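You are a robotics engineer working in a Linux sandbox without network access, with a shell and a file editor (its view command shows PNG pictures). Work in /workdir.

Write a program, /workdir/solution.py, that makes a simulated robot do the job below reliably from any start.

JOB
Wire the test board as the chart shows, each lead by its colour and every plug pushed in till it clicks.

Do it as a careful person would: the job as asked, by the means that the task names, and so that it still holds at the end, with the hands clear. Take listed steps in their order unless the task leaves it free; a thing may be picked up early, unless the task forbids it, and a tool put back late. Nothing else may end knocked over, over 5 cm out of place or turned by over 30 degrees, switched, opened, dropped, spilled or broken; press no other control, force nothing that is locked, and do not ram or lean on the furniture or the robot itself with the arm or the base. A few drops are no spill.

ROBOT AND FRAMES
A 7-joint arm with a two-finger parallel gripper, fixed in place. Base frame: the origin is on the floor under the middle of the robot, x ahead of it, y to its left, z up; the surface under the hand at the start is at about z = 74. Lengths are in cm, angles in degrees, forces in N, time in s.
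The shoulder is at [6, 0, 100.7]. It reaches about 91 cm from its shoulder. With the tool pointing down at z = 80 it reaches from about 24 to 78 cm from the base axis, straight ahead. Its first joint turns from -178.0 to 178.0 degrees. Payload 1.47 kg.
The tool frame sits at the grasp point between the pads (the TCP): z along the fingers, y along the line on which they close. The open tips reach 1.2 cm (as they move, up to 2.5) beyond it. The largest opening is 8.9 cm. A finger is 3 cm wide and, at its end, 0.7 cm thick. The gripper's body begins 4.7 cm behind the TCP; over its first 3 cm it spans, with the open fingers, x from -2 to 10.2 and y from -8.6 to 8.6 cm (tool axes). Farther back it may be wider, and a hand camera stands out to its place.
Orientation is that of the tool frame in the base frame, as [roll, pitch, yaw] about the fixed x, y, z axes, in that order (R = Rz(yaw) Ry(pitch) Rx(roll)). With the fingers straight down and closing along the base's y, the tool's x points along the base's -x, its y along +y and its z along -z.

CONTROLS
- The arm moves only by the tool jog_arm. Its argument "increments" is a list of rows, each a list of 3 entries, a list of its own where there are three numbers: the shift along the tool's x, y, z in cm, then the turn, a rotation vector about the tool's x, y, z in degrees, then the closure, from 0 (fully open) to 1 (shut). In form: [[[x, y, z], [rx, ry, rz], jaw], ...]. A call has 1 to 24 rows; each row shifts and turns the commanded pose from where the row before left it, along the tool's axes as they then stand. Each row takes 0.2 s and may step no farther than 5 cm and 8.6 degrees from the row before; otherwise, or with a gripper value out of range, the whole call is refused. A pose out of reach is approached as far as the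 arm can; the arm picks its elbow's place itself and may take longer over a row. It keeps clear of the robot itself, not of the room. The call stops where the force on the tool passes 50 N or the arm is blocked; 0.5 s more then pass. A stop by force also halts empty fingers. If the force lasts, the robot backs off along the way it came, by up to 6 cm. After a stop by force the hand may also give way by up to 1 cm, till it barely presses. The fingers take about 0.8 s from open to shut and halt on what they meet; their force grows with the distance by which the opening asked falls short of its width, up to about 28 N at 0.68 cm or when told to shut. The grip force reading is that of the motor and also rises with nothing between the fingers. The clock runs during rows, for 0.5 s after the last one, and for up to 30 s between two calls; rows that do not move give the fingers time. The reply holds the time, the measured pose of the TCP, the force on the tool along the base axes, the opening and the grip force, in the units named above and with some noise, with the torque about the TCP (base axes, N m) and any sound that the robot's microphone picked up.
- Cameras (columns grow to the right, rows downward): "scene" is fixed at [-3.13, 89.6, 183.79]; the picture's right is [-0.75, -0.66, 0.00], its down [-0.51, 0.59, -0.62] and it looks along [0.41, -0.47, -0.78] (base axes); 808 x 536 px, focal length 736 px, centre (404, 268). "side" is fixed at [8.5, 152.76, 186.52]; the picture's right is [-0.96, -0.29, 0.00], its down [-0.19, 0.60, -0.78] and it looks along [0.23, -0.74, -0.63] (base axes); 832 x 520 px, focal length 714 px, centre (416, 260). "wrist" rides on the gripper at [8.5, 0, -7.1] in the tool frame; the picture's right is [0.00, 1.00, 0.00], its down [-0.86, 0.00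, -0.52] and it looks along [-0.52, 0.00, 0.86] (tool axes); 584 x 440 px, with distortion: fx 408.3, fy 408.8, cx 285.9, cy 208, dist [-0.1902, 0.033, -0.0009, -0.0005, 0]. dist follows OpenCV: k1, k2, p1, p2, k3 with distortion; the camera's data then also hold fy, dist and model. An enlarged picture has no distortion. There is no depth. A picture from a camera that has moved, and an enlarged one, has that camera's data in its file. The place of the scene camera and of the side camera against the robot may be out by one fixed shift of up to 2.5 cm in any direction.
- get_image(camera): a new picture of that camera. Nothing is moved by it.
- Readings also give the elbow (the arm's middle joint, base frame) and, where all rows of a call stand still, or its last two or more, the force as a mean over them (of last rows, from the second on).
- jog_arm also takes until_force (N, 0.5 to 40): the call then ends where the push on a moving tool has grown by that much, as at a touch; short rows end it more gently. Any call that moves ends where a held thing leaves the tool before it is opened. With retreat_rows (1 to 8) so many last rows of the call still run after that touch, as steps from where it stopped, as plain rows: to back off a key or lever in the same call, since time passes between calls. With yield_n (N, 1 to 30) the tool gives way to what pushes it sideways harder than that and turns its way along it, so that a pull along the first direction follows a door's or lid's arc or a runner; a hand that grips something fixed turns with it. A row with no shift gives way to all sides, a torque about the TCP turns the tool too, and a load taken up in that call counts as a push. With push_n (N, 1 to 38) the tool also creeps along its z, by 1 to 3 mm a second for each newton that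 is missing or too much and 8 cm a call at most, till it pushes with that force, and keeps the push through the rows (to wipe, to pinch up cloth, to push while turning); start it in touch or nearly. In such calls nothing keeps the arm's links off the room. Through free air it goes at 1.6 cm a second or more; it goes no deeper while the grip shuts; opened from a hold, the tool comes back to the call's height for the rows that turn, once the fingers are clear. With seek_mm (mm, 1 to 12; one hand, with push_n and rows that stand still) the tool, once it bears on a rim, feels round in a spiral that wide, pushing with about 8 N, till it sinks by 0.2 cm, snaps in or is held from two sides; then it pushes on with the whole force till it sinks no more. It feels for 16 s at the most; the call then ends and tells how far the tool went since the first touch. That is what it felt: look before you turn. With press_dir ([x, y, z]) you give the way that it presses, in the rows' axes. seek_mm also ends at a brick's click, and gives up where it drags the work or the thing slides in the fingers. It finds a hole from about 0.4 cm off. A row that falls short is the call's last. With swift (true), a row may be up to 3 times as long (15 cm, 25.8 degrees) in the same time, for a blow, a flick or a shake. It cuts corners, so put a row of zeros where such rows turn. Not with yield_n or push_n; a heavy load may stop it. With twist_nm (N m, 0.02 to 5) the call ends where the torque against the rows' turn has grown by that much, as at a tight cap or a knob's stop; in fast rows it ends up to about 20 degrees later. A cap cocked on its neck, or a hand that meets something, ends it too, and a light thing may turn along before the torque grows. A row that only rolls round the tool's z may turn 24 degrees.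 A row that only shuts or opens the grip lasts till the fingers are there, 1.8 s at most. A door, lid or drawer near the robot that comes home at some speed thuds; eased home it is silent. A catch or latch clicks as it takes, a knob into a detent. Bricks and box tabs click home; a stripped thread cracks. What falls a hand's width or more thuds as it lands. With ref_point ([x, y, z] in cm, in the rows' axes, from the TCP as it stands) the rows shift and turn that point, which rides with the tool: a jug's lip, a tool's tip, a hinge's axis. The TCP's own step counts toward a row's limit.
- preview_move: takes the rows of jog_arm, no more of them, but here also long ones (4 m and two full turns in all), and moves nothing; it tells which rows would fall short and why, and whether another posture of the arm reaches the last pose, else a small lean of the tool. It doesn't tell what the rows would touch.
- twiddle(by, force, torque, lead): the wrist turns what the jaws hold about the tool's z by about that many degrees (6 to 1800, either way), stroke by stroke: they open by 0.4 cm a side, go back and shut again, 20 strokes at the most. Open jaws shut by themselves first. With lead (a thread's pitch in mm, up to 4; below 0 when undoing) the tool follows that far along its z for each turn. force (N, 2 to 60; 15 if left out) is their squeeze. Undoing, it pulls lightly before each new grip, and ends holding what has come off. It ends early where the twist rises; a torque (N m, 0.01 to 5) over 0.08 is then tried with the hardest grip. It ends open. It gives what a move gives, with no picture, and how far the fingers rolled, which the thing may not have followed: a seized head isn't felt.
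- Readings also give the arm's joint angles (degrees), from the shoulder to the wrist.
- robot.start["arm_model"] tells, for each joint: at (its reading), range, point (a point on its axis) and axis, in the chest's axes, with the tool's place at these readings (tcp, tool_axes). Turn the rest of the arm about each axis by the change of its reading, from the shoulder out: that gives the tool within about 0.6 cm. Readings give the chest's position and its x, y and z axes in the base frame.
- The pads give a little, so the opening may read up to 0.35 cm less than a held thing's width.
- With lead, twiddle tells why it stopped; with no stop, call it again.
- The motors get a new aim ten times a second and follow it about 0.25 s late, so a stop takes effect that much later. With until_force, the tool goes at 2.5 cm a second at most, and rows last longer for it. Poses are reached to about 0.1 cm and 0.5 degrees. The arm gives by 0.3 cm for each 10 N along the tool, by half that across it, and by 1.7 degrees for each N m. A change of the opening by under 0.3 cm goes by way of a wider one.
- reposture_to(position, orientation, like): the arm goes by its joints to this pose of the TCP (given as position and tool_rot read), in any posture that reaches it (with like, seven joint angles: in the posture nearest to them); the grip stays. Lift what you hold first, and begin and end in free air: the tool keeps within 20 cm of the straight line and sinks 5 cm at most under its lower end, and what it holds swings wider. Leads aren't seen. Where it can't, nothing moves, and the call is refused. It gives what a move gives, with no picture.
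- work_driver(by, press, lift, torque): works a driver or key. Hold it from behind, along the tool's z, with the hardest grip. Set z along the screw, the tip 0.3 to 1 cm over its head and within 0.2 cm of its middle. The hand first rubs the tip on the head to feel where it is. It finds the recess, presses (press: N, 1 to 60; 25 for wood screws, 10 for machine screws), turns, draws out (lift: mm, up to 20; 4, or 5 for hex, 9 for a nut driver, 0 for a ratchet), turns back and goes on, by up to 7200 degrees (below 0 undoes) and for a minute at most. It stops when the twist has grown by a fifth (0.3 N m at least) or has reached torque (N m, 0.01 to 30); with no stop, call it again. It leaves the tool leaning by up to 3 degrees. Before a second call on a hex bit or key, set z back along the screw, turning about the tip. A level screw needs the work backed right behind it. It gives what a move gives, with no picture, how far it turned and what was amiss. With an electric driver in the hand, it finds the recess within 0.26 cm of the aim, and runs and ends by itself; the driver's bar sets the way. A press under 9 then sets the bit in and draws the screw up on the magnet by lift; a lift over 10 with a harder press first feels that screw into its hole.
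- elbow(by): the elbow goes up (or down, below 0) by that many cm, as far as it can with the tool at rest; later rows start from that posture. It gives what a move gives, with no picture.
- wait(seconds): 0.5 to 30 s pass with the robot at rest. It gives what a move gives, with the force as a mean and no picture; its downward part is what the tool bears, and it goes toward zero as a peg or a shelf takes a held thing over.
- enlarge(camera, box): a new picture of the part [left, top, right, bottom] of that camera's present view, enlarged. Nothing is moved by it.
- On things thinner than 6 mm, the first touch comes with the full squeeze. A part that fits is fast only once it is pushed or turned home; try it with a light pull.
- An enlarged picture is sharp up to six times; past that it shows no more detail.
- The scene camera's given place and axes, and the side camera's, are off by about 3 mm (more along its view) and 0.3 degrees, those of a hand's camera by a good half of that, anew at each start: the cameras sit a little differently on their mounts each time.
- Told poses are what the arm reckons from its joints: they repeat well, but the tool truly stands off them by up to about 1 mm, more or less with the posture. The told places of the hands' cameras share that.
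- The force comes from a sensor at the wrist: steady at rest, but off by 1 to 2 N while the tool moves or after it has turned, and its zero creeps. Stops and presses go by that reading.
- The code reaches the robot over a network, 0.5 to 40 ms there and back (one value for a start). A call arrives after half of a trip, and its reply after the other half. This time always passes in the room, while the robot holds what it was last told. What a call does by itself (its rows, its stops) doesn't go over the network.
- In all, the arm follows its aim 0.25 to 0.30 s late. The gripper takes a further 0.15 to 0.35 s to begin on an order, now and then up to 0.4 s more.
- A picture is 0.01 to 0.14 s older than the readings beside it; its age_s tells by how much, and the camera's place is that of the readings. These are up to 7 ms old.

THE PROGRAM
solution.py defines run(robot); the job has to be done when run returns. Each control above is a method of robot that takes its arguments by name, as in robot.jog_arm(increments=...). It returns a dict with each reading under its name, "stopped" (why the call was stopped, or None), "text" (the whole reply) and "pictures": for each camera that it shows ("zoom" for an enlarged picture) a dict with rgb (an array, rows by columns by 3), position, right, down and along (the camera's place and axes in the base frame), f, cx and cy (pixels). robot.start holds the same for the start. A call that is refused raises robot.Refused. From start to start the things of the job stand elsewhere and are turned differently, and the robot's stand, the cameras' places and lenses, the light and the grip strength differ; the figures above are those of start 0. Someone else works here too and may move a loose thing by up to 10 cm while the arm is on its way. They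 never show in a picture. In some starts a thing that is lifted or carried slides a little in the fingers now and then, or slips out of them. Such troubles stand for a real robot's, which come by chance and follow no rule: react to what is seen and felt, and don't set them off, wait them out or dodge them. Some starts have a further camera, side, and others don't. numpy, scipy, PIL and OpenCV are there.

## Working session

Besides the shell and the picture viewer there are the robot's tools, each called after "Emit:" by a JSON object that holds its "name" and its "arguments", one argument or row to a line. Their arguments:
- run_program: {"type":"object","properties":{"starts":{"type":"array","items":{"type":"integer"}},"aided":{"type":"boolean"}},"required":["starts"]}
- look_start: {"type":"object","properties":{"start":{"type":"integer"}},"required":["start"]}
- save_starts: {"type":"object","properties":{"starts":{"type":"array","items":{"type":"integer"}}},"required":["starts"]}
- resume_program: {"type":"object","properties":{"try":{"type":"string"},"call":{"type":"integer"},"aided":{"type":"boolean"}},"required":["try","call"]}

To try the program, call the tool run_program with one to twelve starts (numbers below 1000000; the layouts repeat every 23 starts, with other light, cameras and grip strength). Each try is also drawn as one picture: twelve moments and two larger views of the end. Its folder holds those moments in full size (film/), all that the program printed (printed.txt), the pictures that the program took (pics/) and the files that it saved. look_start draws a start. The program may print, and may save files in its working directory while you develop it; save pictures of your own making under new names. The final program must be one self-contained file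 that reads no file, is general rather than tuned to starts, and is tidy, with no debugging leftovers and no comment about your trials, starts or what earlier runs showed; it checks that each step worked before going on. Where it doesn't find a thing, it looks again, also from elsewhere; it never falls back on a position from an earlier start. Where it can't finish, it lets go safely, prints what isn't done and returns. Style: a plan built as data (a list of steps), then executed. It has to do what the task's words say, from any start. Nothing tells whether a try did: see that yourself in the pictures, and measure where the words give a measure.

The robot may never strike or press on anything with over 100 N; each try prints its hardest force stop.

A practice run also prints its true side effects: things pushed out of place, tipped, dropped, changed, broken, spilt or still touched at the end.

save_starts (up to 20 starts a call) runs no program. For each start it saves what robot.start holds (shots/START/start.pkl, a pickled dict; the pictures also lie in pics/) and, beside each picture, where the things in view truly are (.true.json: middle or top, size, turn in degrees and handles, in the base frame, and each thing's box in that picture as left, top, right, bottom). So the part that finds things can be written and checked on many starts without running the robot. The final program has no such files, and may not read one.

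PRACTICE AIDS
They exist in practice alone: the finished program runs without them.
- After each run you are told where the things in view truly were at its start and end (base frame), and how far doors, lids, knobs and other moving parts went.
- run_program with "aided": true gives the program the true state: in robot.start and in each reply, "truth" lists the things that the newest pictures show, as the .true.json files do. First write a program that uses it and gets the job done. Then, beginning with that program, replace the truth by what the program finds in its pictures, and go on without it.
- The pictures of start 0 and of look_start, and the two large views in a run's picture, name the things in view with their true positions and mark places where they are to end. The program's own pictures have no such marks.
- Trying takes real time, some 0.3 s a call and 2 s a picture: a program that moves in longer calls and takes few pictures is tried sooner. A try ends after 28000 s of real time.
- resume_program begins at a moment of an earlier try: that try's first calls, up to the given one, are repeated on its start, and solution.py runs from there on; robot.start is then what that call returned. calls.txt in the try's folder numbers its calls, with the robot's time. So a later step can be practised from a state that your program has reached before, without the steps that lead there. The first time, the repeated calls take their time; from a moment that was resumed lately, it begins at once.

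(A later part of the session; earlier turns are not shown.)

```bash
            self.carry(here.shifted(0.3 * out + 0.8 * Z), here.shifted(2.5 * back + out + rise))

    def let_go(self):
        arm = self.arm
        arm.set_opening(max(RELEASE_OPENING, arm.opening + 0.5))
        arm.move(withdrawn(arm.pose), step=1.2)

    def lay_down(self, plug, held):
        """Lay the held plug on a free spot."""
        arm = self.arm
        start = Pose(plug.pose.p, turn(Z, (arm.pose @ held).heading))
        tool = resting_place(arm, self.scene, plug.colour, start, held, self.anchor(plug.colour), self.rng)
        if tool is None:
            raise Trouble(f"there is no free spot for the {plug.colour} plug")
        self.carry(*self.route(arm.pose, Pose(np.r_[tool.p[:2], arm.pose.p[2]], tool.R)))
        arm.move(tool.shifted(0.1 * Z), step=0.3, until_force=3.0)
        self.let_go()

    def push_home(self, colour, socket, held):
        """Bring the held plug to its socket and push till it clicks; returns None then, else how it is held."""
        arm = self.arm
        self.carry(*self.route(arm.pose, tool_at_socket(socket, held, 3.5, CARRY_HEIGHT - SOCKET_HEIGHT)))
        for up in (0.0, 0.0, 0.35, -0.35):
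            self.carry(tool_at_socket(socket, held, 3.0, 0.3))
            seen = self.look_in_hand(colour, held)
            if seen is None:
                break
            held = squared(seen)
            if not can_insert(arm, socket, held):
                break
            self.carry(tool_at_socket(socket, held, PIN_LENGTH + 0.8, up))
            arm.sounds.clear()
            arm.move(tool_at_socket(socket, held, 0.1, up), step=0.2, until_force=4.0)
            #DBG log("touch", (arm.pose @ held).p - seat(socket).p)
            arm.stay(3, push_n=30.0, seek_mm=5.0, press_dir=(arm.pose.R.T @ X).tolist())
            #DBG log("pushed", (arm.pose @ held).apply([2.4, 0, 0]) - seat(socket).apply([2.4, 0, 0]), arm.sounds)
            if "snap" in " ".join(arm.sounds):
                self.clicked[socket] = colour
                return None
            arm.move(arm.pose.shifted(-1.5 * X), step=0.3)
        return held

    def handle(self, grasp):
        """Take a plug and seat it, or lay it where it can be taken better."""
        plug, socket = grasp.plug, grasp.socket
        held = self.take(grasp)
        if socket and self.arm.opening < 1.5:
            self.lift(plug, CARRY_HEIGHT)
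            held = self.push_home(plug.colour, socket, squared(held))
            if held is None:
                self.let_go()
                return
            self.setbacks[plug.colour] += 1
        else:
            self.lift(plug, 3.0)
        self.lay_down(plug, held)

    def recover(self):
        """Set down whatever the fingers hold, and let go."""
        arm = self.arm
        here = arm.pose
        if arm.jaw == 1.0 and arm.opening > 0.2 and here.p[2] > 3.5:
            out = Pose(np.array([min(here.p[0], -9.0), here.p[1], here.p[2]]), here.R)
            arm.move(out, step=0.5, until_force=6.0)
            arm.move(Pose(np.r_[arm.pose.p[:2], 2.5], here.R), step=0.4, until_force=3.0)
        self.let_go()

    def wire(self):
        """Seat one plug after another, looking at the table anew each time, till all are seen to be in."""
        for _ in range(MOST_ROUNDS):
            self.survey()
            seen = {plug.socket: plug.colour for plug in self.scene.seated}
            #DBG log("seen", seen, "clicked", self.clicked)
            if not self.missing():
                return
            grasp = self.choose_grasp()
            if grasp is None:
                raise Trouble("no plug can be grasped")
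            #DBG debug_grasp(grasp)
            try:
                self.handle(grasp)
            except Trouble as trouble:
                print(f"Starting over with the {grasp.colour} lead: {trouble}")
                self.setbacks[grasp.colour] += 1
                self.recover()
        raise Trouble("too many rounds")

    def missing(self):
        return [f"the {colour} lead is not in {socket}" for colour in self.wiring for socket in self.open_sockets(colour)]


PLAN = [
    ("find the board", Wirer.spot_board),
    ("measure its sockets", Wirer.measure_board),
    ("read the chart", Wirer.study_chart),
    ("plug in every lead", Wirer.wire),
    ("clear the hand", Wirer.rise),
]


def run(robot):
    #DBG robot = Logged(robot)
    wirer = Wirer(robot)
    for number, (_, step) in enumerate(PLAN):
        try:
            step(wirer)
        except Trouble as trouble:
            print(f"Not done: {', '.join(name for name, _ in PLAN[number:-1])} ({trouble}).", *wirer.missing(), sep="\n")
            return
    print("The board is wired as the chart shows.")
EOF
python3 - <<'EOF'
s=open('/workdir/src/a_head.py').read()
s=s.replace("import itertools","import functools\nimport itertools").replace("import cKDTree","import ConvexHull, cKDTree")
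s=s.replace('''
X, Y, Z =''','''RELEASE_OPENING = 2.5

# The work: where the wrist camera stands and what it aims at for a survey of the leads.
SURVEY = [((-17, 27, 32), (-14, 27, 0)), ((-3, 13, 32), (-13, 13, 0)), ((-18, 0, 32), (-14, 0, 0)),
          ((-3, -13, 32), (-13, -13, 0)), ((-17, -27, 32), (-14, -27, 0))]
SAFE_HEIGHT, CARRY_HEIGHT = 20.0, 6.5
MOST_ROUNDS = 45

X, Y, Z =''')
s=s.replace('''CHART = Pose''','''CHART_SHEET = ((-1.5, -28.0, 0.0), (12.0, 28.0, 32.0))
CHART = Pose''')
open('/workdir/src/a_head.py','w').write(s)
EOF
cat > src/z_debug.py <<'EOF'


import pickle, time
np.set_printoptions(precision=2, suppress=True, linewidth=200)
_LOG = {"n": 0, "t": 0.0, "f": None, "last": None}
COL = {'red': (0, 0, 255), 'yellow': (0, 220, 255), 'green': (0, 200, 0), 'blue': (255, 80, 0), 'white': (255, 255, 255)}
def log(*a):
    with open("log.txt", "a") as f:
        print("%d t%.0f" % (_LOG["n"], _LOG["t"]), *a, file=f)
def _bgr(rgb): return np.ascontiguousarray(np.clip(rgb, 0, 255).astype(np.uint8)[:, :, ::-1])
class Logged:
    def __init__(s, robot): s.r = robot; s.start = robot.start; s.Refused = robot.Refused; s.arm = None; s.calls = {}
    def __getattr__(s, name):
        def f(**k):
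            _LOG["n"] += 1
            try: r = getattr(s.r, name)(**k)
            except s.r.Refused as e:
                log("  REFUSED", name, e); raise
            _LOG["t"] = r.get("time", _LOG["t"]); _LOG["last"] = r
            s.calls[_LOG["n"]] = {a: b for a, b in r.items() if a not in ("pictures", "text")}
            if name not in ("get_image", "enlarge"):
                P = _LOG["arm"].frame.inverse() @ tool_pose(r) if "arm" in _LOG else tool_pose(r)
                log("  .", name[:4], len(k.get("increments", [])), {a: b for a, b in k.items() if a in ("until_force", "push_n")} or "", P.p,
                    "F", r["contact_force"], "o", r["opening"], "q", np.round(r["joint angles"]).astype(int), r.get("heard", ""), (r["stopped"] or "")[:110])
            return r
        return f
_init = Arm.__init__
def _arm_init(self, robot): _init(self, robot); _LOG["arm"] = self
Arm.__init__ = _arm_init
def draw_scene(S, V, k=10):
    P = grid(np.arange(6, -30, -1 / k), np.arange(46, -46, -1 / k), [0.3])[:, :, 0]
    im = np.zeros(P.shape[:2] + (3,), np.float32); best = np.full(P.shape[:2], 1e9)
    for v in V:
        d = np.linalg.norm(P - v.camera.p, axis=-1); d[v.sample(v.hand.astype(np.uint8), P, 1.) > 0] = 1e9; m = d < best; best[m] = d[m]; im[m] = v.colours(P[m], 0)
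    im = _bgr(im * 0.6); px = lambda p: (int((46 - p[1]) * k), int((6 - p[0]) * k))
    for c, pts in S.cables.items():
        for p in pts: cv2.circle(im, px(p), 1, COL[c] if p[2] < 0.6 else (255, 0, 255) if p[2] < 1.2 else (255, 255, 0) if p[2] < 2.5 else (0, 128, 255), -1)
    for g in S.plugs:
        q = g.pose.apply([[1.5, .7, 0], [2.4, 0, 0], [1.5, -.7, 0], [-1.5, -.7, 0], [-1.5, .7, 0]]); cv2.polylines(im, [np.array([px(p) for p in q])], True, COL[g.colour], 1)
        cv2.putText(im, g.socket or '%.1f' % g.pose.p[2], px(g.pose.p + [2, 1, 0]), 0, .4, (255, 255, 255))
    return im
def debug_scene(w, views):
    im = draw_scene(w.scene, views); cv2.putText(im, str(_LOG["n"]), (5, 20), 0, .7, (255, 255, 255))
    _LOG["im"] = (im, "scene_%03d.jpg" % _LOG["n"]); cv2.imwrite(_LOG["im"][1], im)
    a = w.arm
    pickle.dump(dict(frame=(a.frame.p, a.frame.R), off=a.camera_offset, calls=w.robot.calls, wiring=w.wiring,
                     start={k: v for k, v in w.robot.start.items() if k != "pictures"}), open("state.pkl", "wb"))
    log("SCENE", "; ".join("%s %s %d" % (g.colour, g.pose.p, g.pose.heading) for g in w.scene.loose))
def debug_grasp(g):
    R = g.tool.R
    log("GRASP", g.colour, g.socket, "cost %.2f" % g.cost, "o", g.opening, "tool", g.tool.p, "lean %.0f roll %.0f" % (np.degrees(np.arcsin(R[2, 0])), np.degrees(np.arcsin(-R[2, 1]))),
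        "held", g.plug and g.tool.local(g.plug.pose.p))
    im, name = _LOG["im"]
    for part in hand_parts(g.opening)[0:6:3]:
        q = g.tool.apply(part[part[:, 2] > 2])[[0, 1, 3, 2]]
        cv2.polylines(im, [np.array([(int((46 - p[1]) * 10), int((6 - p[0]) * 10)) for p in q])], True, (0, 0, 0), 2)
    cv2.imwrite(name, im)
def debug_fit(name, view, colour, pose, before, support, extra):
    d = before.inverse() @ pose
    log("FIT", name, colour, "shift", d.p, "turn", Rotation.from_matrix(d.R).as_rotvec(degrees=True), "support", support, extra)
    im = _bgr(view.rgb)
    for P, c in ((before, (255, 0, 255)), (pose, (0, 0, 0))):
        cv2.polylines(im, [cv2.convexHull(np.round(view.project(P.apply(BODY_SURFACE)) * 8).astype(np.int32))], True, c, 1, cv2.LINE_AA, 3)
    cv2.circle(im, tuple(int(a) for a in view.project(pose.apply([2.4, 0, 0]))), 3, (0, 0, 255), -1)
    cv2.putText(im, "%d %s" % (_LOG["n"], name), (5, 25), 0, .8, (255, 255, 255), 2)
    cv2.imwrite("fit_%03d_%s.jpg" % (_LOG["n"], name), im)
EOF
cat > build.sh <<'EOF'
#!/bin/bash
# build.sh dev [extra]  |  build.sh final
cd /workdir/src
P="a_head.py b_view.py b2_arm.py c_board.py d_leads.py e_grasp.py f_job.py"
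if [ "$1" = final ]; then cat $P | grep -v '#DBG' > ../solution.py
else cat $P z_debug.py ${2:+$2.py} | sed 's/#DBG //' > ../solution.py; fi
python3 -m py_compile ../solution.py
EOF
sed -i '/#DBG print(/d' src/d_leads.py src/c_board.py
./build.sh dev
cat > t8.py <<'EOF'
from dev import *
class R: pass
for s in sys.argv[1:]:
    L=pickle.load(open(f'runs/011_start{s}/log.pkl','rb')); p,Rm,off=pickle.load(open(f'runs/011_start{s}/fit.pkl','rb')); F=Pose(p,Rm)
    V=[LeadView(q,F,off,F.inverse()@tool_pose(r),r['opening']) for n,q,r in L['pics'] if n=='survey']
    r=R(); r.start=pickle.load(open(f'shots/{s}/start.pkl','rb')); w=Wirer(r); w.arm.frame=F; S=w.scene=Scene(V)
    w.wiring=dict(red=['SCALE','C'],blue=['READER','B'],yellow=['A','VALVES'],green=['E','DOOR'],white=['D','LAMP'])
    print(s,[None if (o:=w.outlook(*st)) is None else (o@w.mount).p.round().tolist() for st in SURVEY+[((-14,0,48),(11,0,17)),((-7,0,42),(-4,0,0)),((-22,12,27),(-5,12,0)),((-22,-12,27),(-5,-12,0))]])
    for g in S.loose:
        t=time.time(); G=plug_grasp(w.arm,S,g,w.wiring[g.colour][int(g.pose.p[1]<0)],w.rng,0)
        print('  ',g.colour,g.pose.p,round(g.pose.heading),G and ('%.2f'%G.cost,G.socket,G.opening,'lean %.0f roll %.0f'%(np.degrees(np.arcsin(G.tool.R[2,0])),np.degrees(np.arcsin(-G.tool.R[2,1]))),G.tool.local(g.pose.p)),'%.1fs'%(time.time()-t))
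EOF
python3 t8.py 1 9 2 15
```

```text
1 [[-17.0, 27.0, 32.0], [-6.0, 13.0, 32.0], [-18.0, 0.0, 32.0], [-6.0, -12.0, 32.0], [-17.0, -27.0, 32.0], [-14.0, 0.0, 48.0], [-7.0, 0.0, 42.0], [-22.0, 12.0, 27.0], [-22.0, -12.0, 27.0]]
   red [-12.49  23.3    0.7 ] 88 ('0.03', 'SCALE', np.float64(2.8), 'lean 20 roll 0', array([0.38, 0.  , 2.46])) 0.5s
   red [-16.84 -17.34   0.7 ] -98 ('4.93', 'C', np.float64(2.1), 'lean 12 roll -0', array([ 0.38, -0.  ,  2.65])) 1.4s
   yellow [-20.73  11.02   0.7 ] 94 ('1.65', 'A', np.float64(2.1), 'lean 20 roll 7', array([ 0.3 , -0.15,  2.68])) 0.2s
   yellow [-12.92 -29.     0.7 ] -79 ('0.03', 'VALVES', np.float64(2.8), 'lean 20 roll 0', array([ 0.38, -0.  ,  2.46])) 0.2s
   green [ -8.08 -10.94   0.7 ] -88 ('0.03', 'DOOR', np.float64(2.8), 'lean 20 roll 0', array([ 0.38, -0.  ,  2.46])) 0.2s
   green [-9.66 29.95  0.7 ] 94 ('0.03', 'E', np.float64(2.8), 'lean 20 roll 0', array([0.38, 0.  , 2.46])) 0.3s
   blue [-3.01 13.8   0.7 ] 88 None 1.1s
   blue [ -4.55 -27.13   0.7 ] -91 ('3.57', None, np.float64(2.8), 'lean 15 roll -0', array([0.45, 0.  , 2.32])) 0.3s
   white [-17.39  15.92   0.7 ] 101 ('0.03', 'D', np.float64(2.8), 'lean 20 roll 0', array([ 0.38, -0.  ,  2.46])) 0.2s
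   white [-17.25 -24.74   0.69] -83 ('0.03', 'LAMP', np.float64(2.8), 'lean 20 roll 0', array([ 0.37, -0.  ,  2.47])) 0.1s
9 [[-17.0, 27.0, 32.0], [-9.0, 11.0, 32.0], [-9.0, 2.0, 32.0], [-6.0, -13.0, 32.0], [-14.0, -29.0, 32.0], None, [-7.0, 0.0, 42.0], [-17.0, 15.0, 27.0], None]
   red [-10.02 -22.12   0.69] -91 ('0.03', 'C', np.float64(2.8), 'lean 20 roll 0', array([ 0.37, -0.  ,  2.47])) 0.2s
   red [-1.33 17.52  0.7 ] 64 None 1.3s
   yellow [-12.75  16.23   0.7 ] 73 ('2.38', 'A', np.float64(2.1), 'lean 20 roll 0', array([ 0.38, -0.  ,  2.46])) 0.2s
   yellow [-20.77 -22.64   0.7 ] -77 ('0.03', 'VALVES', np.float64(2.8), 'lean 20 roll 0', array([0.38, 0.  , 2.46])) 0.1s
   green [-10.59  24.03   0.7 ] 83 ('0.03', 'E', np.float64(2.8), 'lean 20 roll 0', array([ 0.38, -0.  ,  2.46])) 0.2s
   green [ -1.51 -14.76   0.71] -67 None 1.5s
   blue [-3.34 21.04  0.69] 90 ('6.41', None, np.float64(2.1), 'lean 3 roll 24', array([0.44, 0.15, 2.57])) 0.9s
   blue [ -2.52 -19.94   0.7 ] -88 ('6.67', None, np.float64(2.1), 'lean 3 roll 24', array([0.44, 0.15, 2.56])) 1.4s
   white [-15.09  -7.89   0.69] -86 ('0.03', 'LAMP', np.float64(2.8), 'lean 20 roll -0', array([0.37, 0.  , 2.47])) 0.2s
   white [-19.13  33.02   0.7 ] 101 ('0.03', 'D', np.float64(2.8), 'lean 20 roll 0', array([ 0.37, -0.  ,  2.46])) 0.1s
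2 [[-17.0, 27.0, 32.0], [-8.0, 9.0, 32.0], [-16.0, 2.0, 32.0], [14.0, -9.0, 32.0], [-8.0, -28.0, 32.0], [-14.0, 0.0, 48.0], [-7.0, 0.0, 42.0], [-22.0, 12.0, 27.0], [-6.0, -5.0, 27.0]]
   red [-6.04  9.02  0.7 ] 95 ('4.53', 'SCALE', np.float64(2.1), 'lean 12 roll -7', array([ 0.43, -0.15,  2.41])) 0.2s
   red [ -0.51 -31.39   0.7 ] -91 ('3.11', None, np.float64(2.8), 'lean 15 roll -0', array([ 0.45, -0.  ,  2.31])) 0.3s
   yellow [-17.28   7.79   0.69] 107 ('0.04', 'A', np.float64(2.8), 'lean 20 roll 0', array([0.37, 0.  , 2.47])) 0.2s
   yellow [ -9.02 -31.72   0.7 ] -99 ('0.03', 'VALVES', np.float64(2.8), 'lean 20 roll 0', array([0.38, 0.  , 2.46])) 0.2s
   green [-4.74 17.03  0.7 ] 67 ('4.36', 'E', np.float64(2.1), 'lean 20 roll -7', array([0.3 , 0.15, 2.68])) 0.3s
   green [-16.55 -22.28   0.7 ] -106 ('0.03', 'DOOR', np.float64(2.8), 'lean 20 roll 0', array([0.38, 0.  , 2.46])) 0.2s
   blue [-2.65 16.66  0.7 ] 91 None 1.6s
   blue [ -2.72 -24.43   0.7 ] -87 ('6.80', None, np.float64(2.1), 'lean 15 roll -7', array([1.74, 0.  , 2.88])) 1.5s
   white [-9.07 28.52  0.69] 90 ('0.03', 'D', np.float64(2.8), 'lean 20 roll 0', array([0.37, 0.  , 2.46])) 0.2s
   white [ -8.54 -12.29   0.7 ] -94 ('0.61', 'LAMP', np.float64(2.1), 'lean 20 roll 0', array([0.38, 0.15, 2.46])) 0.2s
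15 [[-17.0, 27.0, 32.0], [-7.0, 8.0, 32.0], [-18.0, -0.0, 32.0], [-8.0, -17.0, 32.0], [-9.0, -22.0, 32.0], [-14.0, 0.0, 48.0], [-7.0, 0.0, 42.0], [-22.0, 12.0, 27.0], [-22.0, -12.0, 27.0]]
   red [-3.37 13.01  1.02] 60 ('8.48', None, np.float64(2.1), 'lean 24 roll -7', array([0.13, 0.15, 2.9 ])) 2.3s
   red [ -9.48 -25.43   0.7 ] -74 ('0.03', 'C', np.float64(2.8), 'lean 20 roll 0', array([0.38, 0.  , 2.46])) 0.2s
   yellow [-15.5  -26.01   0.7 ] -87 ('0.04', 'VALVES', np.float64(2.8), 'lean 20 roll -0', array([ 0.38, -0.  ,  2.46])) 0.2s
   yellow [-19.07  14.81   0.7 ] 98 ('0.98', 'A', np.float64(2.8), 'lean 28 roll 0', array([0.2 , 0.  , 2.64])) 0.2s
   green [ -6.66 -18.22   0.7 ] -80 ('1.00', 'DOOR', np.float64(2.1), 'lean 28 roll 0', array([ 0.2 , -0.15,  2.65])) 0.2s
   green [-11.86  22.59   0.7 ] 94 ('0.03', 'E', np.float64(2.8), 'lean 20 roll 0', array([ 0.38, -0.  ,  2.46])) 0.2s
   blue [ -4.73 -23.25   0.7 ] -89 ('4.91', None, np.float64(2.1), 'lean 3 roll 13', array([ 0.45, -0.15,  2.33])) 0.5s
   blue [-4.65 17.7   0.7 ] 89 ('5.13', None, np.float64(2.1), 'lean 3 roll -13', array([0.45, 0.15, 2.33])) 0.5s
   white [-16.28 -16.6    1.08] -88 ('0.20', 'LAMP', np.float64(2.8), 'lean 21 roll 0', array([ 0.33, -0.  ,  2.55])) 0.2s
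   white [-18.56  24.2    0.7 ] 94 ('0.03', 'D', np.float64(2.8), 'lean 20 roll -0', array([0.37, 0.  , 2.46])) 0.2s
```

```bash
cd /workdir; ls; wc -l src/*; cat build.sh; cat src/a_head.py src/b_view.py src/b2_arm.py
```

```text
__pycache__
build.sh
camlib.py
dev.py
devdraw.py
lib0.py
mont.py
pics
pr.sh
runs
shots
solution.py
src
start0
t1.py
t2.py
t3.py
t4.py
t5.py
t6.py
t7.py
t8.py
t_coarse.py
t_finger.py
truth.py
v
  146 src/a_head.py
  140 src/b2_arm.py
   70 src/b_view.py
  134 src/c_board.py
  259 src/d_leads.py
  201 src/e_grasp.py
  358 src/f_job.py
   28 src/x_gather.py
   66 src/z_debug.py
 1402 total
#!/bin/bash
# build.sh dev [extra]  |  build.sh final
cd /workdir/src
P="a_head.py b_view.py b2_arm.py c_board.py d_leads.py e_grasp.py f_job.py"
if [ "$1" = final ]; then cat $P | grep -v '#DBG' > ../solution.py
else cat $P z_debug.py ${2:+$2.py} | sed 's/#DBG //' > ../solution.py; fi
python3 -m py_compile ../solution.py
"""Wire the test board: join each device to its controller socket with the lead of its colour.

Lengths are in cm, angles in degrees, forces in N. Once the board is found, everything is
reckoned in its frame: the origin is on the table under the middle of its face, x leads into
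the board, y to the left along it, z up. A plug's frame sits in its body, with x toward the pin.
"""
import functools
import itertools
from dataclasses import dataclass, field

import cv2
import numpy as np
from scipy import ndimage
from scipy.optimize import least_squares
from scipy.spatial import ConvexHull, cKDTree
from scipy.spatial.transform import Rotation

# The board: each socket's place along it, and its blocks as (right end, left end, height, colour).
SOCKETS = {"SCALE": 23.6, "READER": 17.6, "A": 12.0, "B": 7.5, "C": 3.0, "D": -1.5, "E": -6.0,
           "VALVES": -11.6, "DOOR": -17.6, "LAMP": -23.6}
SOCKET_HEIGHT = 3.95
BLOCKS = {"SCALE": (20.8, 26.4, 8.4, "dark"), "READER": (14.8, 20.4, 10.0, "yellow"),
          "CONTROLLER": (-8.0, 14.0, 9.8, "white"), "VALVES": (-14.4, -8.8, 9.0, "blue"),
          "DOOR": (-20.4, -14.8, 7.8, "red"), "LAMP": (-26.4, -20.8, 8.4, "dark")}
BLOCK_DEPTH = 7.4
BASE_PLATE = ((-0.3, -27.0, 0.0), (8.0, 27.0, 1.2))
LAMP_TOWER = ((1.8, -25.4, 0.0), (5.4, -21.8, 15.0))
CHART_STAND = ((7.5, -28.0, 0.0), (30.0, 28.0, 12.0))
TABLE_HEIGHT_GUESS = 74.0

# The chart: where its rows and columns lie from its table's top left corner, and its tints against the paper.
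CHART_ROWS = 3.0 + 4.75 * np.arange(5)
CHART_LABEL, CHART_STRIPE, CHART_LETTER = (1.1, 12.0), (15.0, 29.0), (32.0, 37.4)
CHART_LETTER_SCALE, LETTER_HEIGHT = 1.57, 5.95
DEVICE_TINTS = {"SCALE": (0.4, 0.44, 0.53), "READER": (1.0, 0.9, 0.28), "VALVES": (0.3, 0.52, 0.88),
                "DOOR": (0.82, 0.32, 0.3), "LAMP": (0.26, 0.27, 0.29)}
LEAD_TINTS = {"red": (0.95, 0.24, 0.25), "yellow": (1.03, 0.95, 0.28), "green": (0.4, 0.85, 0.3),
              "blue": (0.28, 0.52, 1.0), "white": (1.03, 1.05, 1.08)}

# The leads.
COLOURS = ("red", "yellow", "green", "blue", "white")
HUES = {"red": 0.0, "yellow": 47.0, "green": 108.0, "blue": 222.0}
CONTRASTS = {"red": (1, -0.8, -0.2), "yellow": (0.7, 0.3, -1), "green": (-0.4, 1.2, -0.9), "blue": (-1, -0.2, 1.2),
             "white": (2.6, -2.2, 0)}
TABLE_TINT = np.array([0.55, 0.63, 0.59])
LEAD_ZONE = ((-34.0, -52.0, -1.0), (12.0, 52.0, 8.0))
BODY = np.array([1.5, 0.7, 0.7])  # half sizes
BODY_ROUNDING = 0.22
PIN_LENGTH, PIN_RADIUS = 0.9, 0.28
BOOT_LENGTH, BOOT_RADIUS = 1.0, 0.42
CABLE_LENGTH, CABLE_RADIUS = 36.0, 0.21

# The hand, in the tool frame.
FULL_OPENING = 8.9
FINGER_TIP, FINGER_HALF_WIDTH, FINGER_THICKNESS = 2.45, 1.55, 0.7
OPEN_TIP_CORNER = np.array([1.55, 5.18, 1.05])
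RELEASE_OPENING = 2.5

# The work: where the wrist camera stands and what it aims at for a survey of the leads.
SURVEY = [((-17, 27, 32), (-14, 27, 0)), ((-3, 13, 32), (-13, 13, 0)), ((-18, 0, 32), (-14, 0, 0)),
          ((-3, -13, 32), (-13, -13, 0)), ((-17, -27, 32), (-14, -27, 0))]
SAFE_HEIGHT, CARRY_HEIGHT = 20.0, 6.5
MOST_ROUNDS = 45

X, Y, Z = np.eye(3)


class Trouble(Exception):
    """A step did not work out."""


# ---------------------------------------------------------------- geometry

def unit(v):
    return v / np.linalg.norm(v, axis=-1, keepdims=True)


def wrap(degrees):
    return (degrees + 180) % 360 - 180


def turn(axis, degrees):
    """The rotation matrix about an axis, by so many degrees for each unit of its length."""
    return cv2.Rodrigues(np.asarray(axis, float) * np.radians(degrees))[0]


def hand_axes(heading, lean, roll=0.0):
    """Tool axes with the fingers down and the camera ahead; a lean swings the tips forward."""
    return turn(Z, heading) @ turn(X, roll) @ turn(Y, -lean) @ np.diag([1.0, -1.0, -1.0])


def grid(xs, ys, zs):
    """All points with these coordinates, as an array of shape (len(xs), len(ys), len(zs), 3)."""
    return np.stack(np.meshgrid(xs, ys, zs, indexing="ij"), axis=-1).astype(float)


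def box_corners(box):
    return grid(*zip(*box)).reshape(-1, 3)


def box_distance(points, box):
    """The distance of each point from an axis-parallel box; below zero inside it."""
    beyond = np.maximum(np.array(box[0]) - points, points - np.array(box[1]))
    return np.linalg.norm(np.maximum(beyond, 0), axis=-1) + np.minimum(beyond.max(axis=-1), 0)


@dataclass
class Pose:
    p: np.ndarray = field(default_factory=lambda: np.zeros(3))
    R: np.ndarray = field(default_factory=lambda: np.eye(3))

    def __matmul__(self, other):
        return Pose(self.p + self.R @ other.p, self.R @ other.R)

    def inverse(self):
        return Pose(-self.R.T @ self.p, self.R.T)

    def apply(self, points):
        return np.asarray(points) @ self.R.T + self.p

    def local(self, points):
        return (np.asarray(points) - self.p) @ self.R

    def shifted(self, shift):
        return Pose(self.p + shift, self.R)

    @property
    def heading(self):
        return np.degrees(np.arctan2(self.R[1, 0], self.R[0, 0]))

    @property
    def pitch(self):
        return np.degrees(np.arcsin(self.R[2, 0]))


BOARD_BOXES = [((0.0, right, 0.0), (BLOCK_DEPTH, left, height))
               for right, left, height, _ in BLOCKS.values()] + [BASE_PLATE, LAMP_TOWER, CHART_STAND]
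CHART_SHEET = ((-1.5, -28.0, 0.0), (12.0, 28.0, 32.0))
CHART = Pose(np.array([9.5, 0.0, 10.8]), turn(Y, 30))  # roughly: its lower edge, with z up the sheet


def seat(socket):
    """The pose of a plug that is pushed home in this socket."""
    return Pose(np.array([-BODY[0], SOCKETS[socket], SOCKET_HEIGHT]))


# ---------------------------------------------------------------- pictures

class View:
    """A picture with its camera, whose pose is given in some frame."""

    def __init__(self, picture, frame=Pose(), offset=np.zeros(3)):
        axes = np.array([picture["right"], picture["down"], picture["along"]], float).T
        self.camera = frame.inverse() @ Pose(np.array(picture["position"]) + axes @ offset, axes)
        self.rgb = np.asarray(picture["rgb"], np.float32)
        self.K = np.array([[picture["f"], 0, picture["cx"]],
                           [0, picture.get("fy", picture["f"]), picture["cy"]], [0, 0, 1.0]])
        self.dist = np.array(picture.get("dist", np.zeros(5)), float)

    def project(self, points):
        q = self.camera.local(points)
        x, y = np.moveaxis(q[..., :2] / np.maximum(q[..., 2:], 1e-3), -1, 0)
        k1, k2, p1, p2, k3 = self.dist
        r2 = np.minimum(x * x + y * y, 2.0)
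        radial = 1 + r2 * (k1 + r2 * (k2 + r2 * k3))
        u = x * radial + 2 * p1 * x * y + p2 * (r2 + 2 * x * x)
        v = y * radial + 2 * p2 * x * y + p1 * (r2 + 2 * y * y)
        pixels = np.stack([u, v], axis=-1) * self.K.diagonal()[:2] + self.K[:2, 2]
        return np.clip(pixels, -1e4, 1e4)

    def sample(self, image, points, outside=np.nan):
        """The values of a one-channel image where these points appear."""
        u, v = np.moveaxis(self.project(points), -1, 0)
        return ndimage.map_coordinates(image, [v, u], order=1, cval=outside, output=np.float32)

    def colours(self, points, outside=np.nan):
        return np.stack([self.sample(self.rgb[..., c], points, outside) for c in range(3)], axis=-1)

    def rays(self, pixels):
        flat = cv2.undistortPoints(np.asarray(pixels, float).reshape(-1, 1, 2), self.K, self.dist)
        return np.c_[flat.reshape(-1, 2), np.ones(len(flat))] @ self.camera.R.T

    def cover(self, point_sets):
        """A mask of the pixels that the convex hulls of these point sets cover."""
        mask = np.zeros(self.rgb.shape[:2], np.uint8)
        for points in point_sets:
            cv2.fillConvexPoly(mask, cv2.convexHull(np.round(self.project(points)).astype(np.int32)), 1)
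        return mask > 0


def smooth(image, sigma):
    return cv2.GaussianBlur(np.asarray(image, np.float32), (0, 0), sigma)


def ramp(values, low, high):
    return np.clip((values - low) / (high - low), 0, 1).astype(np.float32)


def hue_maps(rgb):
    """How surely each pixel has each strong colour, and its saturation; rgb is near 1 for white."""
    hue, saturation, value = cv2.split(cv2.cvtColor(np.asarray(rgb, np.float32), cv2.COLOR_RGB2HSV))
    strong = ramp(saturation, 0.25, 0.48) * ramp(value, 0.12, 0.25)
    maps = {colour: strong * ramp(np.abs((hue - middle + 180) % 360 - 180), 26, 18)
            for colour, middle in HUES.items()}
    return maps, saturation, value


def plain_colour_maps(view):
    """Colour maps that need nothing but the picture."""
    maps, saturation, value = hue_maps(smooth(view.rgb, 0.7) / 255)
    level = np.median(value)
    maps["white"] = ramp(saturation, 0.25, 0.15) * ramp(value, min(0.9 * level, 0.55), min(1.2 * level, 0.7))
    maps["dark"] = ramp(value, 0.85 * level, 0.65 * level) * ramp(saturation, 0.6, 0.45)
    return maps




# ---------------------------------------------------------------- the arm

class Kinematics:
    """The arm's joints, for telling what it can reach with its elbow up."""

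    def __init__(self, start):
        model = start["arm_model"]
        chest = Pose(np.array(start["chest position"]), np.array(start["chest axes"]).T)
        self.rest, self.range = np.array(model["at"]), np.array(model["range"])
        self.points, self.axes = chest.apply(model["point"]), unit(np.array(model["axis"]) @ chest.R.T)
        self.tool = tool_pose(start)
        self.shoulder = self.points[0]

    def forward(self, joints):
        link, points, axes = Pose(), [], []
        for point, axis, angle in zip(self.points, self.axes, joints - self.rest):
            points.append(link.apply(point))
            axes.append(link.R @ axis)
            R = turn(axis, angle)
            link = link @ Pose(point - R @ point, R)
        return link @ self.tool, np.array(points), np.array(axes)

    def azimuth(self, point):
        return np.degrees(np.arctan2(*(point - self.shoulder)[1::-1]))

    def twist(self, pose):
        """How far the hand is turned away from facing outward from the shoulder."""
        return wrap(np.degrees(np.arctan2(pose.R[0, 1], -pose.R[1, 1])) - self.azimuth(pose.p))

    def solve(self, pose):
        """Joint angles for a pose, with room left at every joint, or None."""
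        joints = np.array([self.azimuth(pose.p), 10, 0, 100, 0, 60, -self.twist(pose)], float)
        for _ in range(60):
            tool, points, axes = self.forward(joints)
            error = np.r_[(pose.p - tool.p) / 30, Rotation.from_matrix(pose.R @ tool.R.T).as_rotvec()]
            if np.abs(error).max() < 1e-3:
                room = np.minimum(joints - self.range[:, 0], self.range[:, 1] - joints)
                return joints if room.min() > 6 and joints[3] > 22 else None
            J = np.r_[np.cross(axes, tool.p - points).T / 30, axes.T]
            J[:, 2] *= 0.15
            step = np.degrees(J.T @ np.linalg.solve(J @ J.T + 1e-3 * np.eye(6), error))
            joints += step * min(1.0, 15 / np.abs(step).max())
        return None


def tool_pose(reading):
    return Pose(np.array(reading["position"], float),
                Rotation.from_euler("xyz", reading["tool_rot"], degrees=True).as_matrix())


class Arm:
    """Moves and pictures, with all poses given in the board's frame."""

    def __init__(self, robot):
        self.robot, self.reading = robot, robot.start
        self.kinematics = Kinematics(robot.start)
        self.frame = Pose()
        self.camera_offset = np.zeros(3)
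        self.jaw = 0.0
        self.sounds = []

    @property
    def pose(self):
        return self.frame.inverse() @ tool_pose(self.reading)

    @property
    def opening(self):
        return self.reading["opening"]

    def reaches(self, pose):
        return self.kinematics.solve(self.frame @ pose) is not None

    def call(self, control, **arguments):
        """Run a control; returns why it stopped early, if it did."""
        try:
            self.reading = getattr(self.robot, control)(**arguments)
        except self.robot.Refused as refusal:
            raise Trouble(f"the robot refused {control}: {refusal}")
        if self.reading.get("heard"):
            self.sounds.append(str(self.reading["heard"]))
        return self.reading["stopped"]

    def path(self, start, goal, step):
        """Poses along a straight move whose turn does not pass the wrist's stop."""
        a, b = self.frame @ start, self.frame @ goal
        swing = (self.kinematics.twist(b) - self.kinematics.twist(a)
                 + wrap(self.kinematics.azimuth(b.p) - self.kinematics.azimuth(a.p)))
        if Rotation.from_matrix(start.R.T @ goal.R).magnitude() < np.radians(30):
            swing = 0.0
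        tilt = Rotation.from_matrix(start.R.T @ turn(Z, -swing) @ goal.R).as_rotvec(degrees=True)
        count = int(max(np.linalg.norm(goal.p - start.p) / step, (abs(swing) + np.linalg.norm(tilt)) / 7.5)) + 1
        return [Pose(start.p + share * (goal.p - start.p), turn(Z, share * swing) @ start.R @ turn(tilt, share))
                for share in np.arange(1, count + 1) / count]

    def move(self, *goals, step=4.0, **options):
        """Go through these poses in straight lines; returns why it stopped early, if it did."""
        poses = [self.pose]
        for goal in goals:
            poses += self.path(poses[-1], goal, step)
        steps = [before.inverse() @ after for before, after in zip(poses, poses[1:])]
        rows = [[s.p.tolist(), Rotation.from_matrix(s.R).as_rotvec(degrees=True).tolist(), self.jaw] for s in steps]
        for first in range(0, len(rows), 24):
            stopped = self.call("jog_arm", increments=rows[first:first + 24], **options)
            if stopped:
                return stopped
        return None

    def stay(self, rows=1, **options):
        return self.call("jog_arm", increments=[[[0, 0, 0], [0, 0, 0], self.jaw]] * rows, **options)

    def set_opening(self, opening):
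        self.jaw = float(np.clip(1 - opening / FULL_OPENING, 0, 1))
        return self.stay()

    def travel(self, goal):
        """Take the empty hand through free air, ending with the elbow up."""
        pose = self.frame @ goal
        joints = self.kinematics.solve(pose)
        if joints is None:
            raise Trouble("a pose is out of reach")
        if np.abs(joints - self.reading["joint angles"]).max() > 25:
            try:
                self.call("reposture_to", position=pose.p.tolist(), like=joints.tolist(),
                          orientation=Rotation.from_matrix(pose.R).as_euler("xyz", degrees=True).tolist())
                return
            except Trouble:
                pass
        stopped = self.move(goal)
        if stopped:
            raise Trouble(f"the arm was stopped on its way: {stopped}")

    def picture(self, box=None):
        if box is None:
            return self.robot.get_image(camera="wrist")["pictures"]["wrist"]
        return self.robot.enlarge(camera="wrist", box=[int(edge) for edge in box])["pictures"]["zoom"]

    def look(self, box=None):
        return View(self.picture(box), self.frame, self.camera_offset)
```

```bash
cd /workdir; cat src/c_board.py
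```

```text
# ---------------------------------------------------------------- finding the board

def match_block_tops(views, around, span, cell, headings):
    """Search near a pose for the row of coloured block tops; returns (score, board pose)."""
    maps = [plain_colour_maps(view) for view in views]
    reach = int(28 / cell)
    steps = np.arange(-int(span / cell) - reach, int(span / cell) + reach + 1) * cell
    offsets = grid(*[np.arange(-reach, reach + 1) * cell] * 2, [0.0])[:, :, 0]
    tops = []
    for _, _, height, colour in BLOCKS.values():
        points = around.apply(grid(steps, steps, [height])[:, :, 0])
        tops.append(np.max([v.sample(m[colour], points, 0.0) for v, m in zip(views, maps)], axis=0))
    best = (0.0, around)
    for heading in headings:
        x, y, _ = np.moveaxis(offsets @ turn(Z, heading), -1, 0)
        total = 0.0
        for top, (right, left, _, colour) in zip(tops, BLOCKS.values()):
            inside = (x > 0) & (x < BLOCK_DEPTH) & (y > right) & (y < left)
            share = cv2.matchTemplate(top, (inside / inside.sum()).astype(np.float32), cv2.TM_CCORR)
            if colour != "dark":
                behind = (x > BLOCK_DEPTH) & (x < BLOCK_DEPTH + 1.5) & (y > right) & (y < left)
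                share -= 0.3 * cv2.matchTemplate(top, (behind / behind.sum()).astype(np.float32), cv2.TM_CCORR)
            total = total + np.log(np.maximum(share, 0) + (0.5 if colour == "dark" else 0.05))
        i, j = np.unravel_index(np.argmax(total), total.shape)
        score = np.exp(total[i, j] / len(BLOCKS))
        if score > best[0]:
            best = (score, around @ Pose(np.array([steps[i + reach], steps[j + reach], 0.0]), turn(Z, heading)))
    return best




def camera_offset(picture, tool):
    """How far the wrist camera sits from its told place, from the open fingertips; or None."""
    view = View(picture, tool)
    shade = np.log(smooth(view.rgb.mean(axis=-1), 0.8) + 10)
    cell, steps = 0.02, np.arange(-70, 71) * 0.02
    out, ahead, _ = np.moveaxis(grid(steps[45:-45], steps[45:-45], [0])[:, :, 0], -1, 0)
    kernels = [np.sign(across) * (np.abs(across) < 0.11) * (along < -0.04) for across, along in ((out, ahead), (ahead, out))]
    corners, pixels = [], []
    for side in (-1, 1):
        corner = OPEN_TIP_CORNER * [1, side, 1]
        points = corner + grid([0], side * steps, steps)[0]
        patch = view.sample(shade, points, 0.0)
        edges = [cv2.filter2D(patch, -1, (k / np.abs(k).sum() * 2).astype(np.float32)) for k in kernels]
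        best = np.unravel_index(np.argmax((edges[0] + edges[1] + np.minimum(*edges))[30:-30, 30:-30]), (81, 81))
        if min(edge[30:, 30:][best] for edge in edges) < 0.35:
            return None
        corners.append(corner)
        pixels.append(view.project(points[30:, 30:][best]))
    fit = least_squares(lambda offset: (View(picture, tool, offset).project(corners) - pixels).ravel(), np.zeros(3))
    return fit.x if np.abs(fit.fun).max() < 1.5 and np.abs(fit.x).max() < 0.6 else None


def find_sockets(view, board, span):
    """The pixels of the sockets in view, each sought within span of where this board pose puts it."""
    cell = 0.04
    steps = np.arange(-span - 0.5, span + 0.5, cell)
    radius = np.hypot(*np.mgrid[-11:12, -11:12]) * cell
    ring, hole = (radius > 0.3) & (radius < 0.42), radius < 0.22
    kernel = (ring / ring.sum() - hole / hole.sum()).astype(np.float32)
    shade = np.log(smooth(view.rgb.mean(axis=-1), 0.5) + 15)
    found = {}
    for name, place in SOCKETS.items():
        points = board.apply(grid([0], place + steps, SOCKET_HEIGHT + steps)[0])
        patch = view.sample(shade, points)
        if not np.isnan(patch).any():
            response = cv2.matchTemplate(patch, kernel, cv2.TM_CCOEFF)
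            i, j = np.unravel_index(np.argmax(response), response.shape)
            if response[i, j] > 0.12:
                found[name] = view.project(points[i + 11, j + 11])
    return found


def fit_board(views):
    """The board's pose from its sockets, in the views' frame; returns (sockets that agree, pose)."""
    def pose(v):
        return Pose(v[:3], turn(Z, v[3]))

    def errors(v, seen):
        return np.array([view.project(pose(v).apply([0, SOCKETS[name], SOCKET_HEIGHT])) - pixel
                         for view, name, pixel in seen]).reshape(-1, 2)

    values = np.zeros(4)
    for span in (1.0, 0.3):
        seen = [(view, *item) for view in views for item in find_sockets(view, pose(values), span).items()]
        if len(seen) < 5:
            return set(), Pose()
        values = least_squares(lambda v: errors(v, seen).ravel(), values, loss="soft_l1", f_scale=0.7).x
    close = np.linalg.norm(errors(values, seen), axis=-1) < 2.5
    return {name for (_, name, _), good in zip(seen, close) if good}, pose(values)


def read_chart(view, face_views):
    """The chart's rows as (device, lead colour, controller socket), or None if they are unclear."""
    cell = 0.1
    up, left, _ = np.moveaxis(grid(np.arange(33, -4, -cell), np.arange(29, -29, -cell), [0])[:, :, 0], -1, 0)
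    sheet = view.colours(CHART.apply(np.stack([0 * up, left, up], axis=-1)), 0.0)
    found = []
    for scale in np.arange(0.86, 1.13, 0.02):
        pattern = np.ones((int(25 * scale / cell), int(38.5 * scale / cell)), np.float32)
        for row in CHART_ROWS:
            for span in (CHART_LABEL, CHART_LETTER):
                pattern[tuple(slice(*np.int32(np.array(edges) * scale / cell)) for edges in ((row - 1.9, row + 1.9), span))] = 0
        _, score, _, (x, y) = cv2.minMaxLoc(cv2.matchTemplate(sheet.min(axis=-1), pattern, cv2.TM_CCOEFF_NORMED))
        found.append((score, scale, x, y))
    score, scale, x, y = max(found)
    if score < 0.45:
        return None
    sheet = cv2.resize(sheet[y:, x:], None, fx=1 / scale, fy=1 / scale)

    def part(top, bottom, span):
        return sheet[int(top / cell):int(bottom / cell), int(span[0] / cell):int(span[1] / cell)]

    def mismatch(patch, tints):
        tint = np.median(patch, axis=(0, 1)) / np.median(part(0, 25, CHART_STRIPE), axis=(0, 1))
        return [np.linalg.norm(tint - other) for other in tints.values()]

    letters = {}
    for face, letter in itertools.product(face_views, "ABCDE"):
        steps = np.arange(20, -21, -1) * cell / CHART_LETTER_SCALE
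        patch = face.colours(grid([0], SOCKETS[letter] + steps[7:-7], LETTER_HEIGHT + steps[2:-2])[0]).mean(axis=-1).T
        if not np.isnan(patch).any():
            letters.setdefault(letter, []).append(-patch)
    if len(letters) < 5:
        return None
    devices = [mismatch(part(row - 1.6, row + 1.6, CHART_LABEL), DEVICE_TINTS) for row in CHART_ROWS]
    leads = [mismatch(part(row + 0.3, row + 0.8, CHART_STRIPE), LEAD_TINTS) for row in CHART_ROWS]
    sockets = [[-max(cv2.matchTemplate(part(row - 2.5, row + 2.5, CHART_LETTER).mean(axis=-1), patch,
                                       cv2.TM_CCOEFF_NORMED).max() for patch in patches)
                for patches in letters.values()] for row in CHART_ROWS]
    columns = [[list(names)[i] for i in np.argmin(costs, axis=1)]
               for costs, names in ((devices, DEVICE_TINTS), (leads, LEAD_TINTS), (sockets, letters))]
    return list(zip(*columns)) if all(len(set(column)) == len(CHART_ROWS) for column in columns) else None
```

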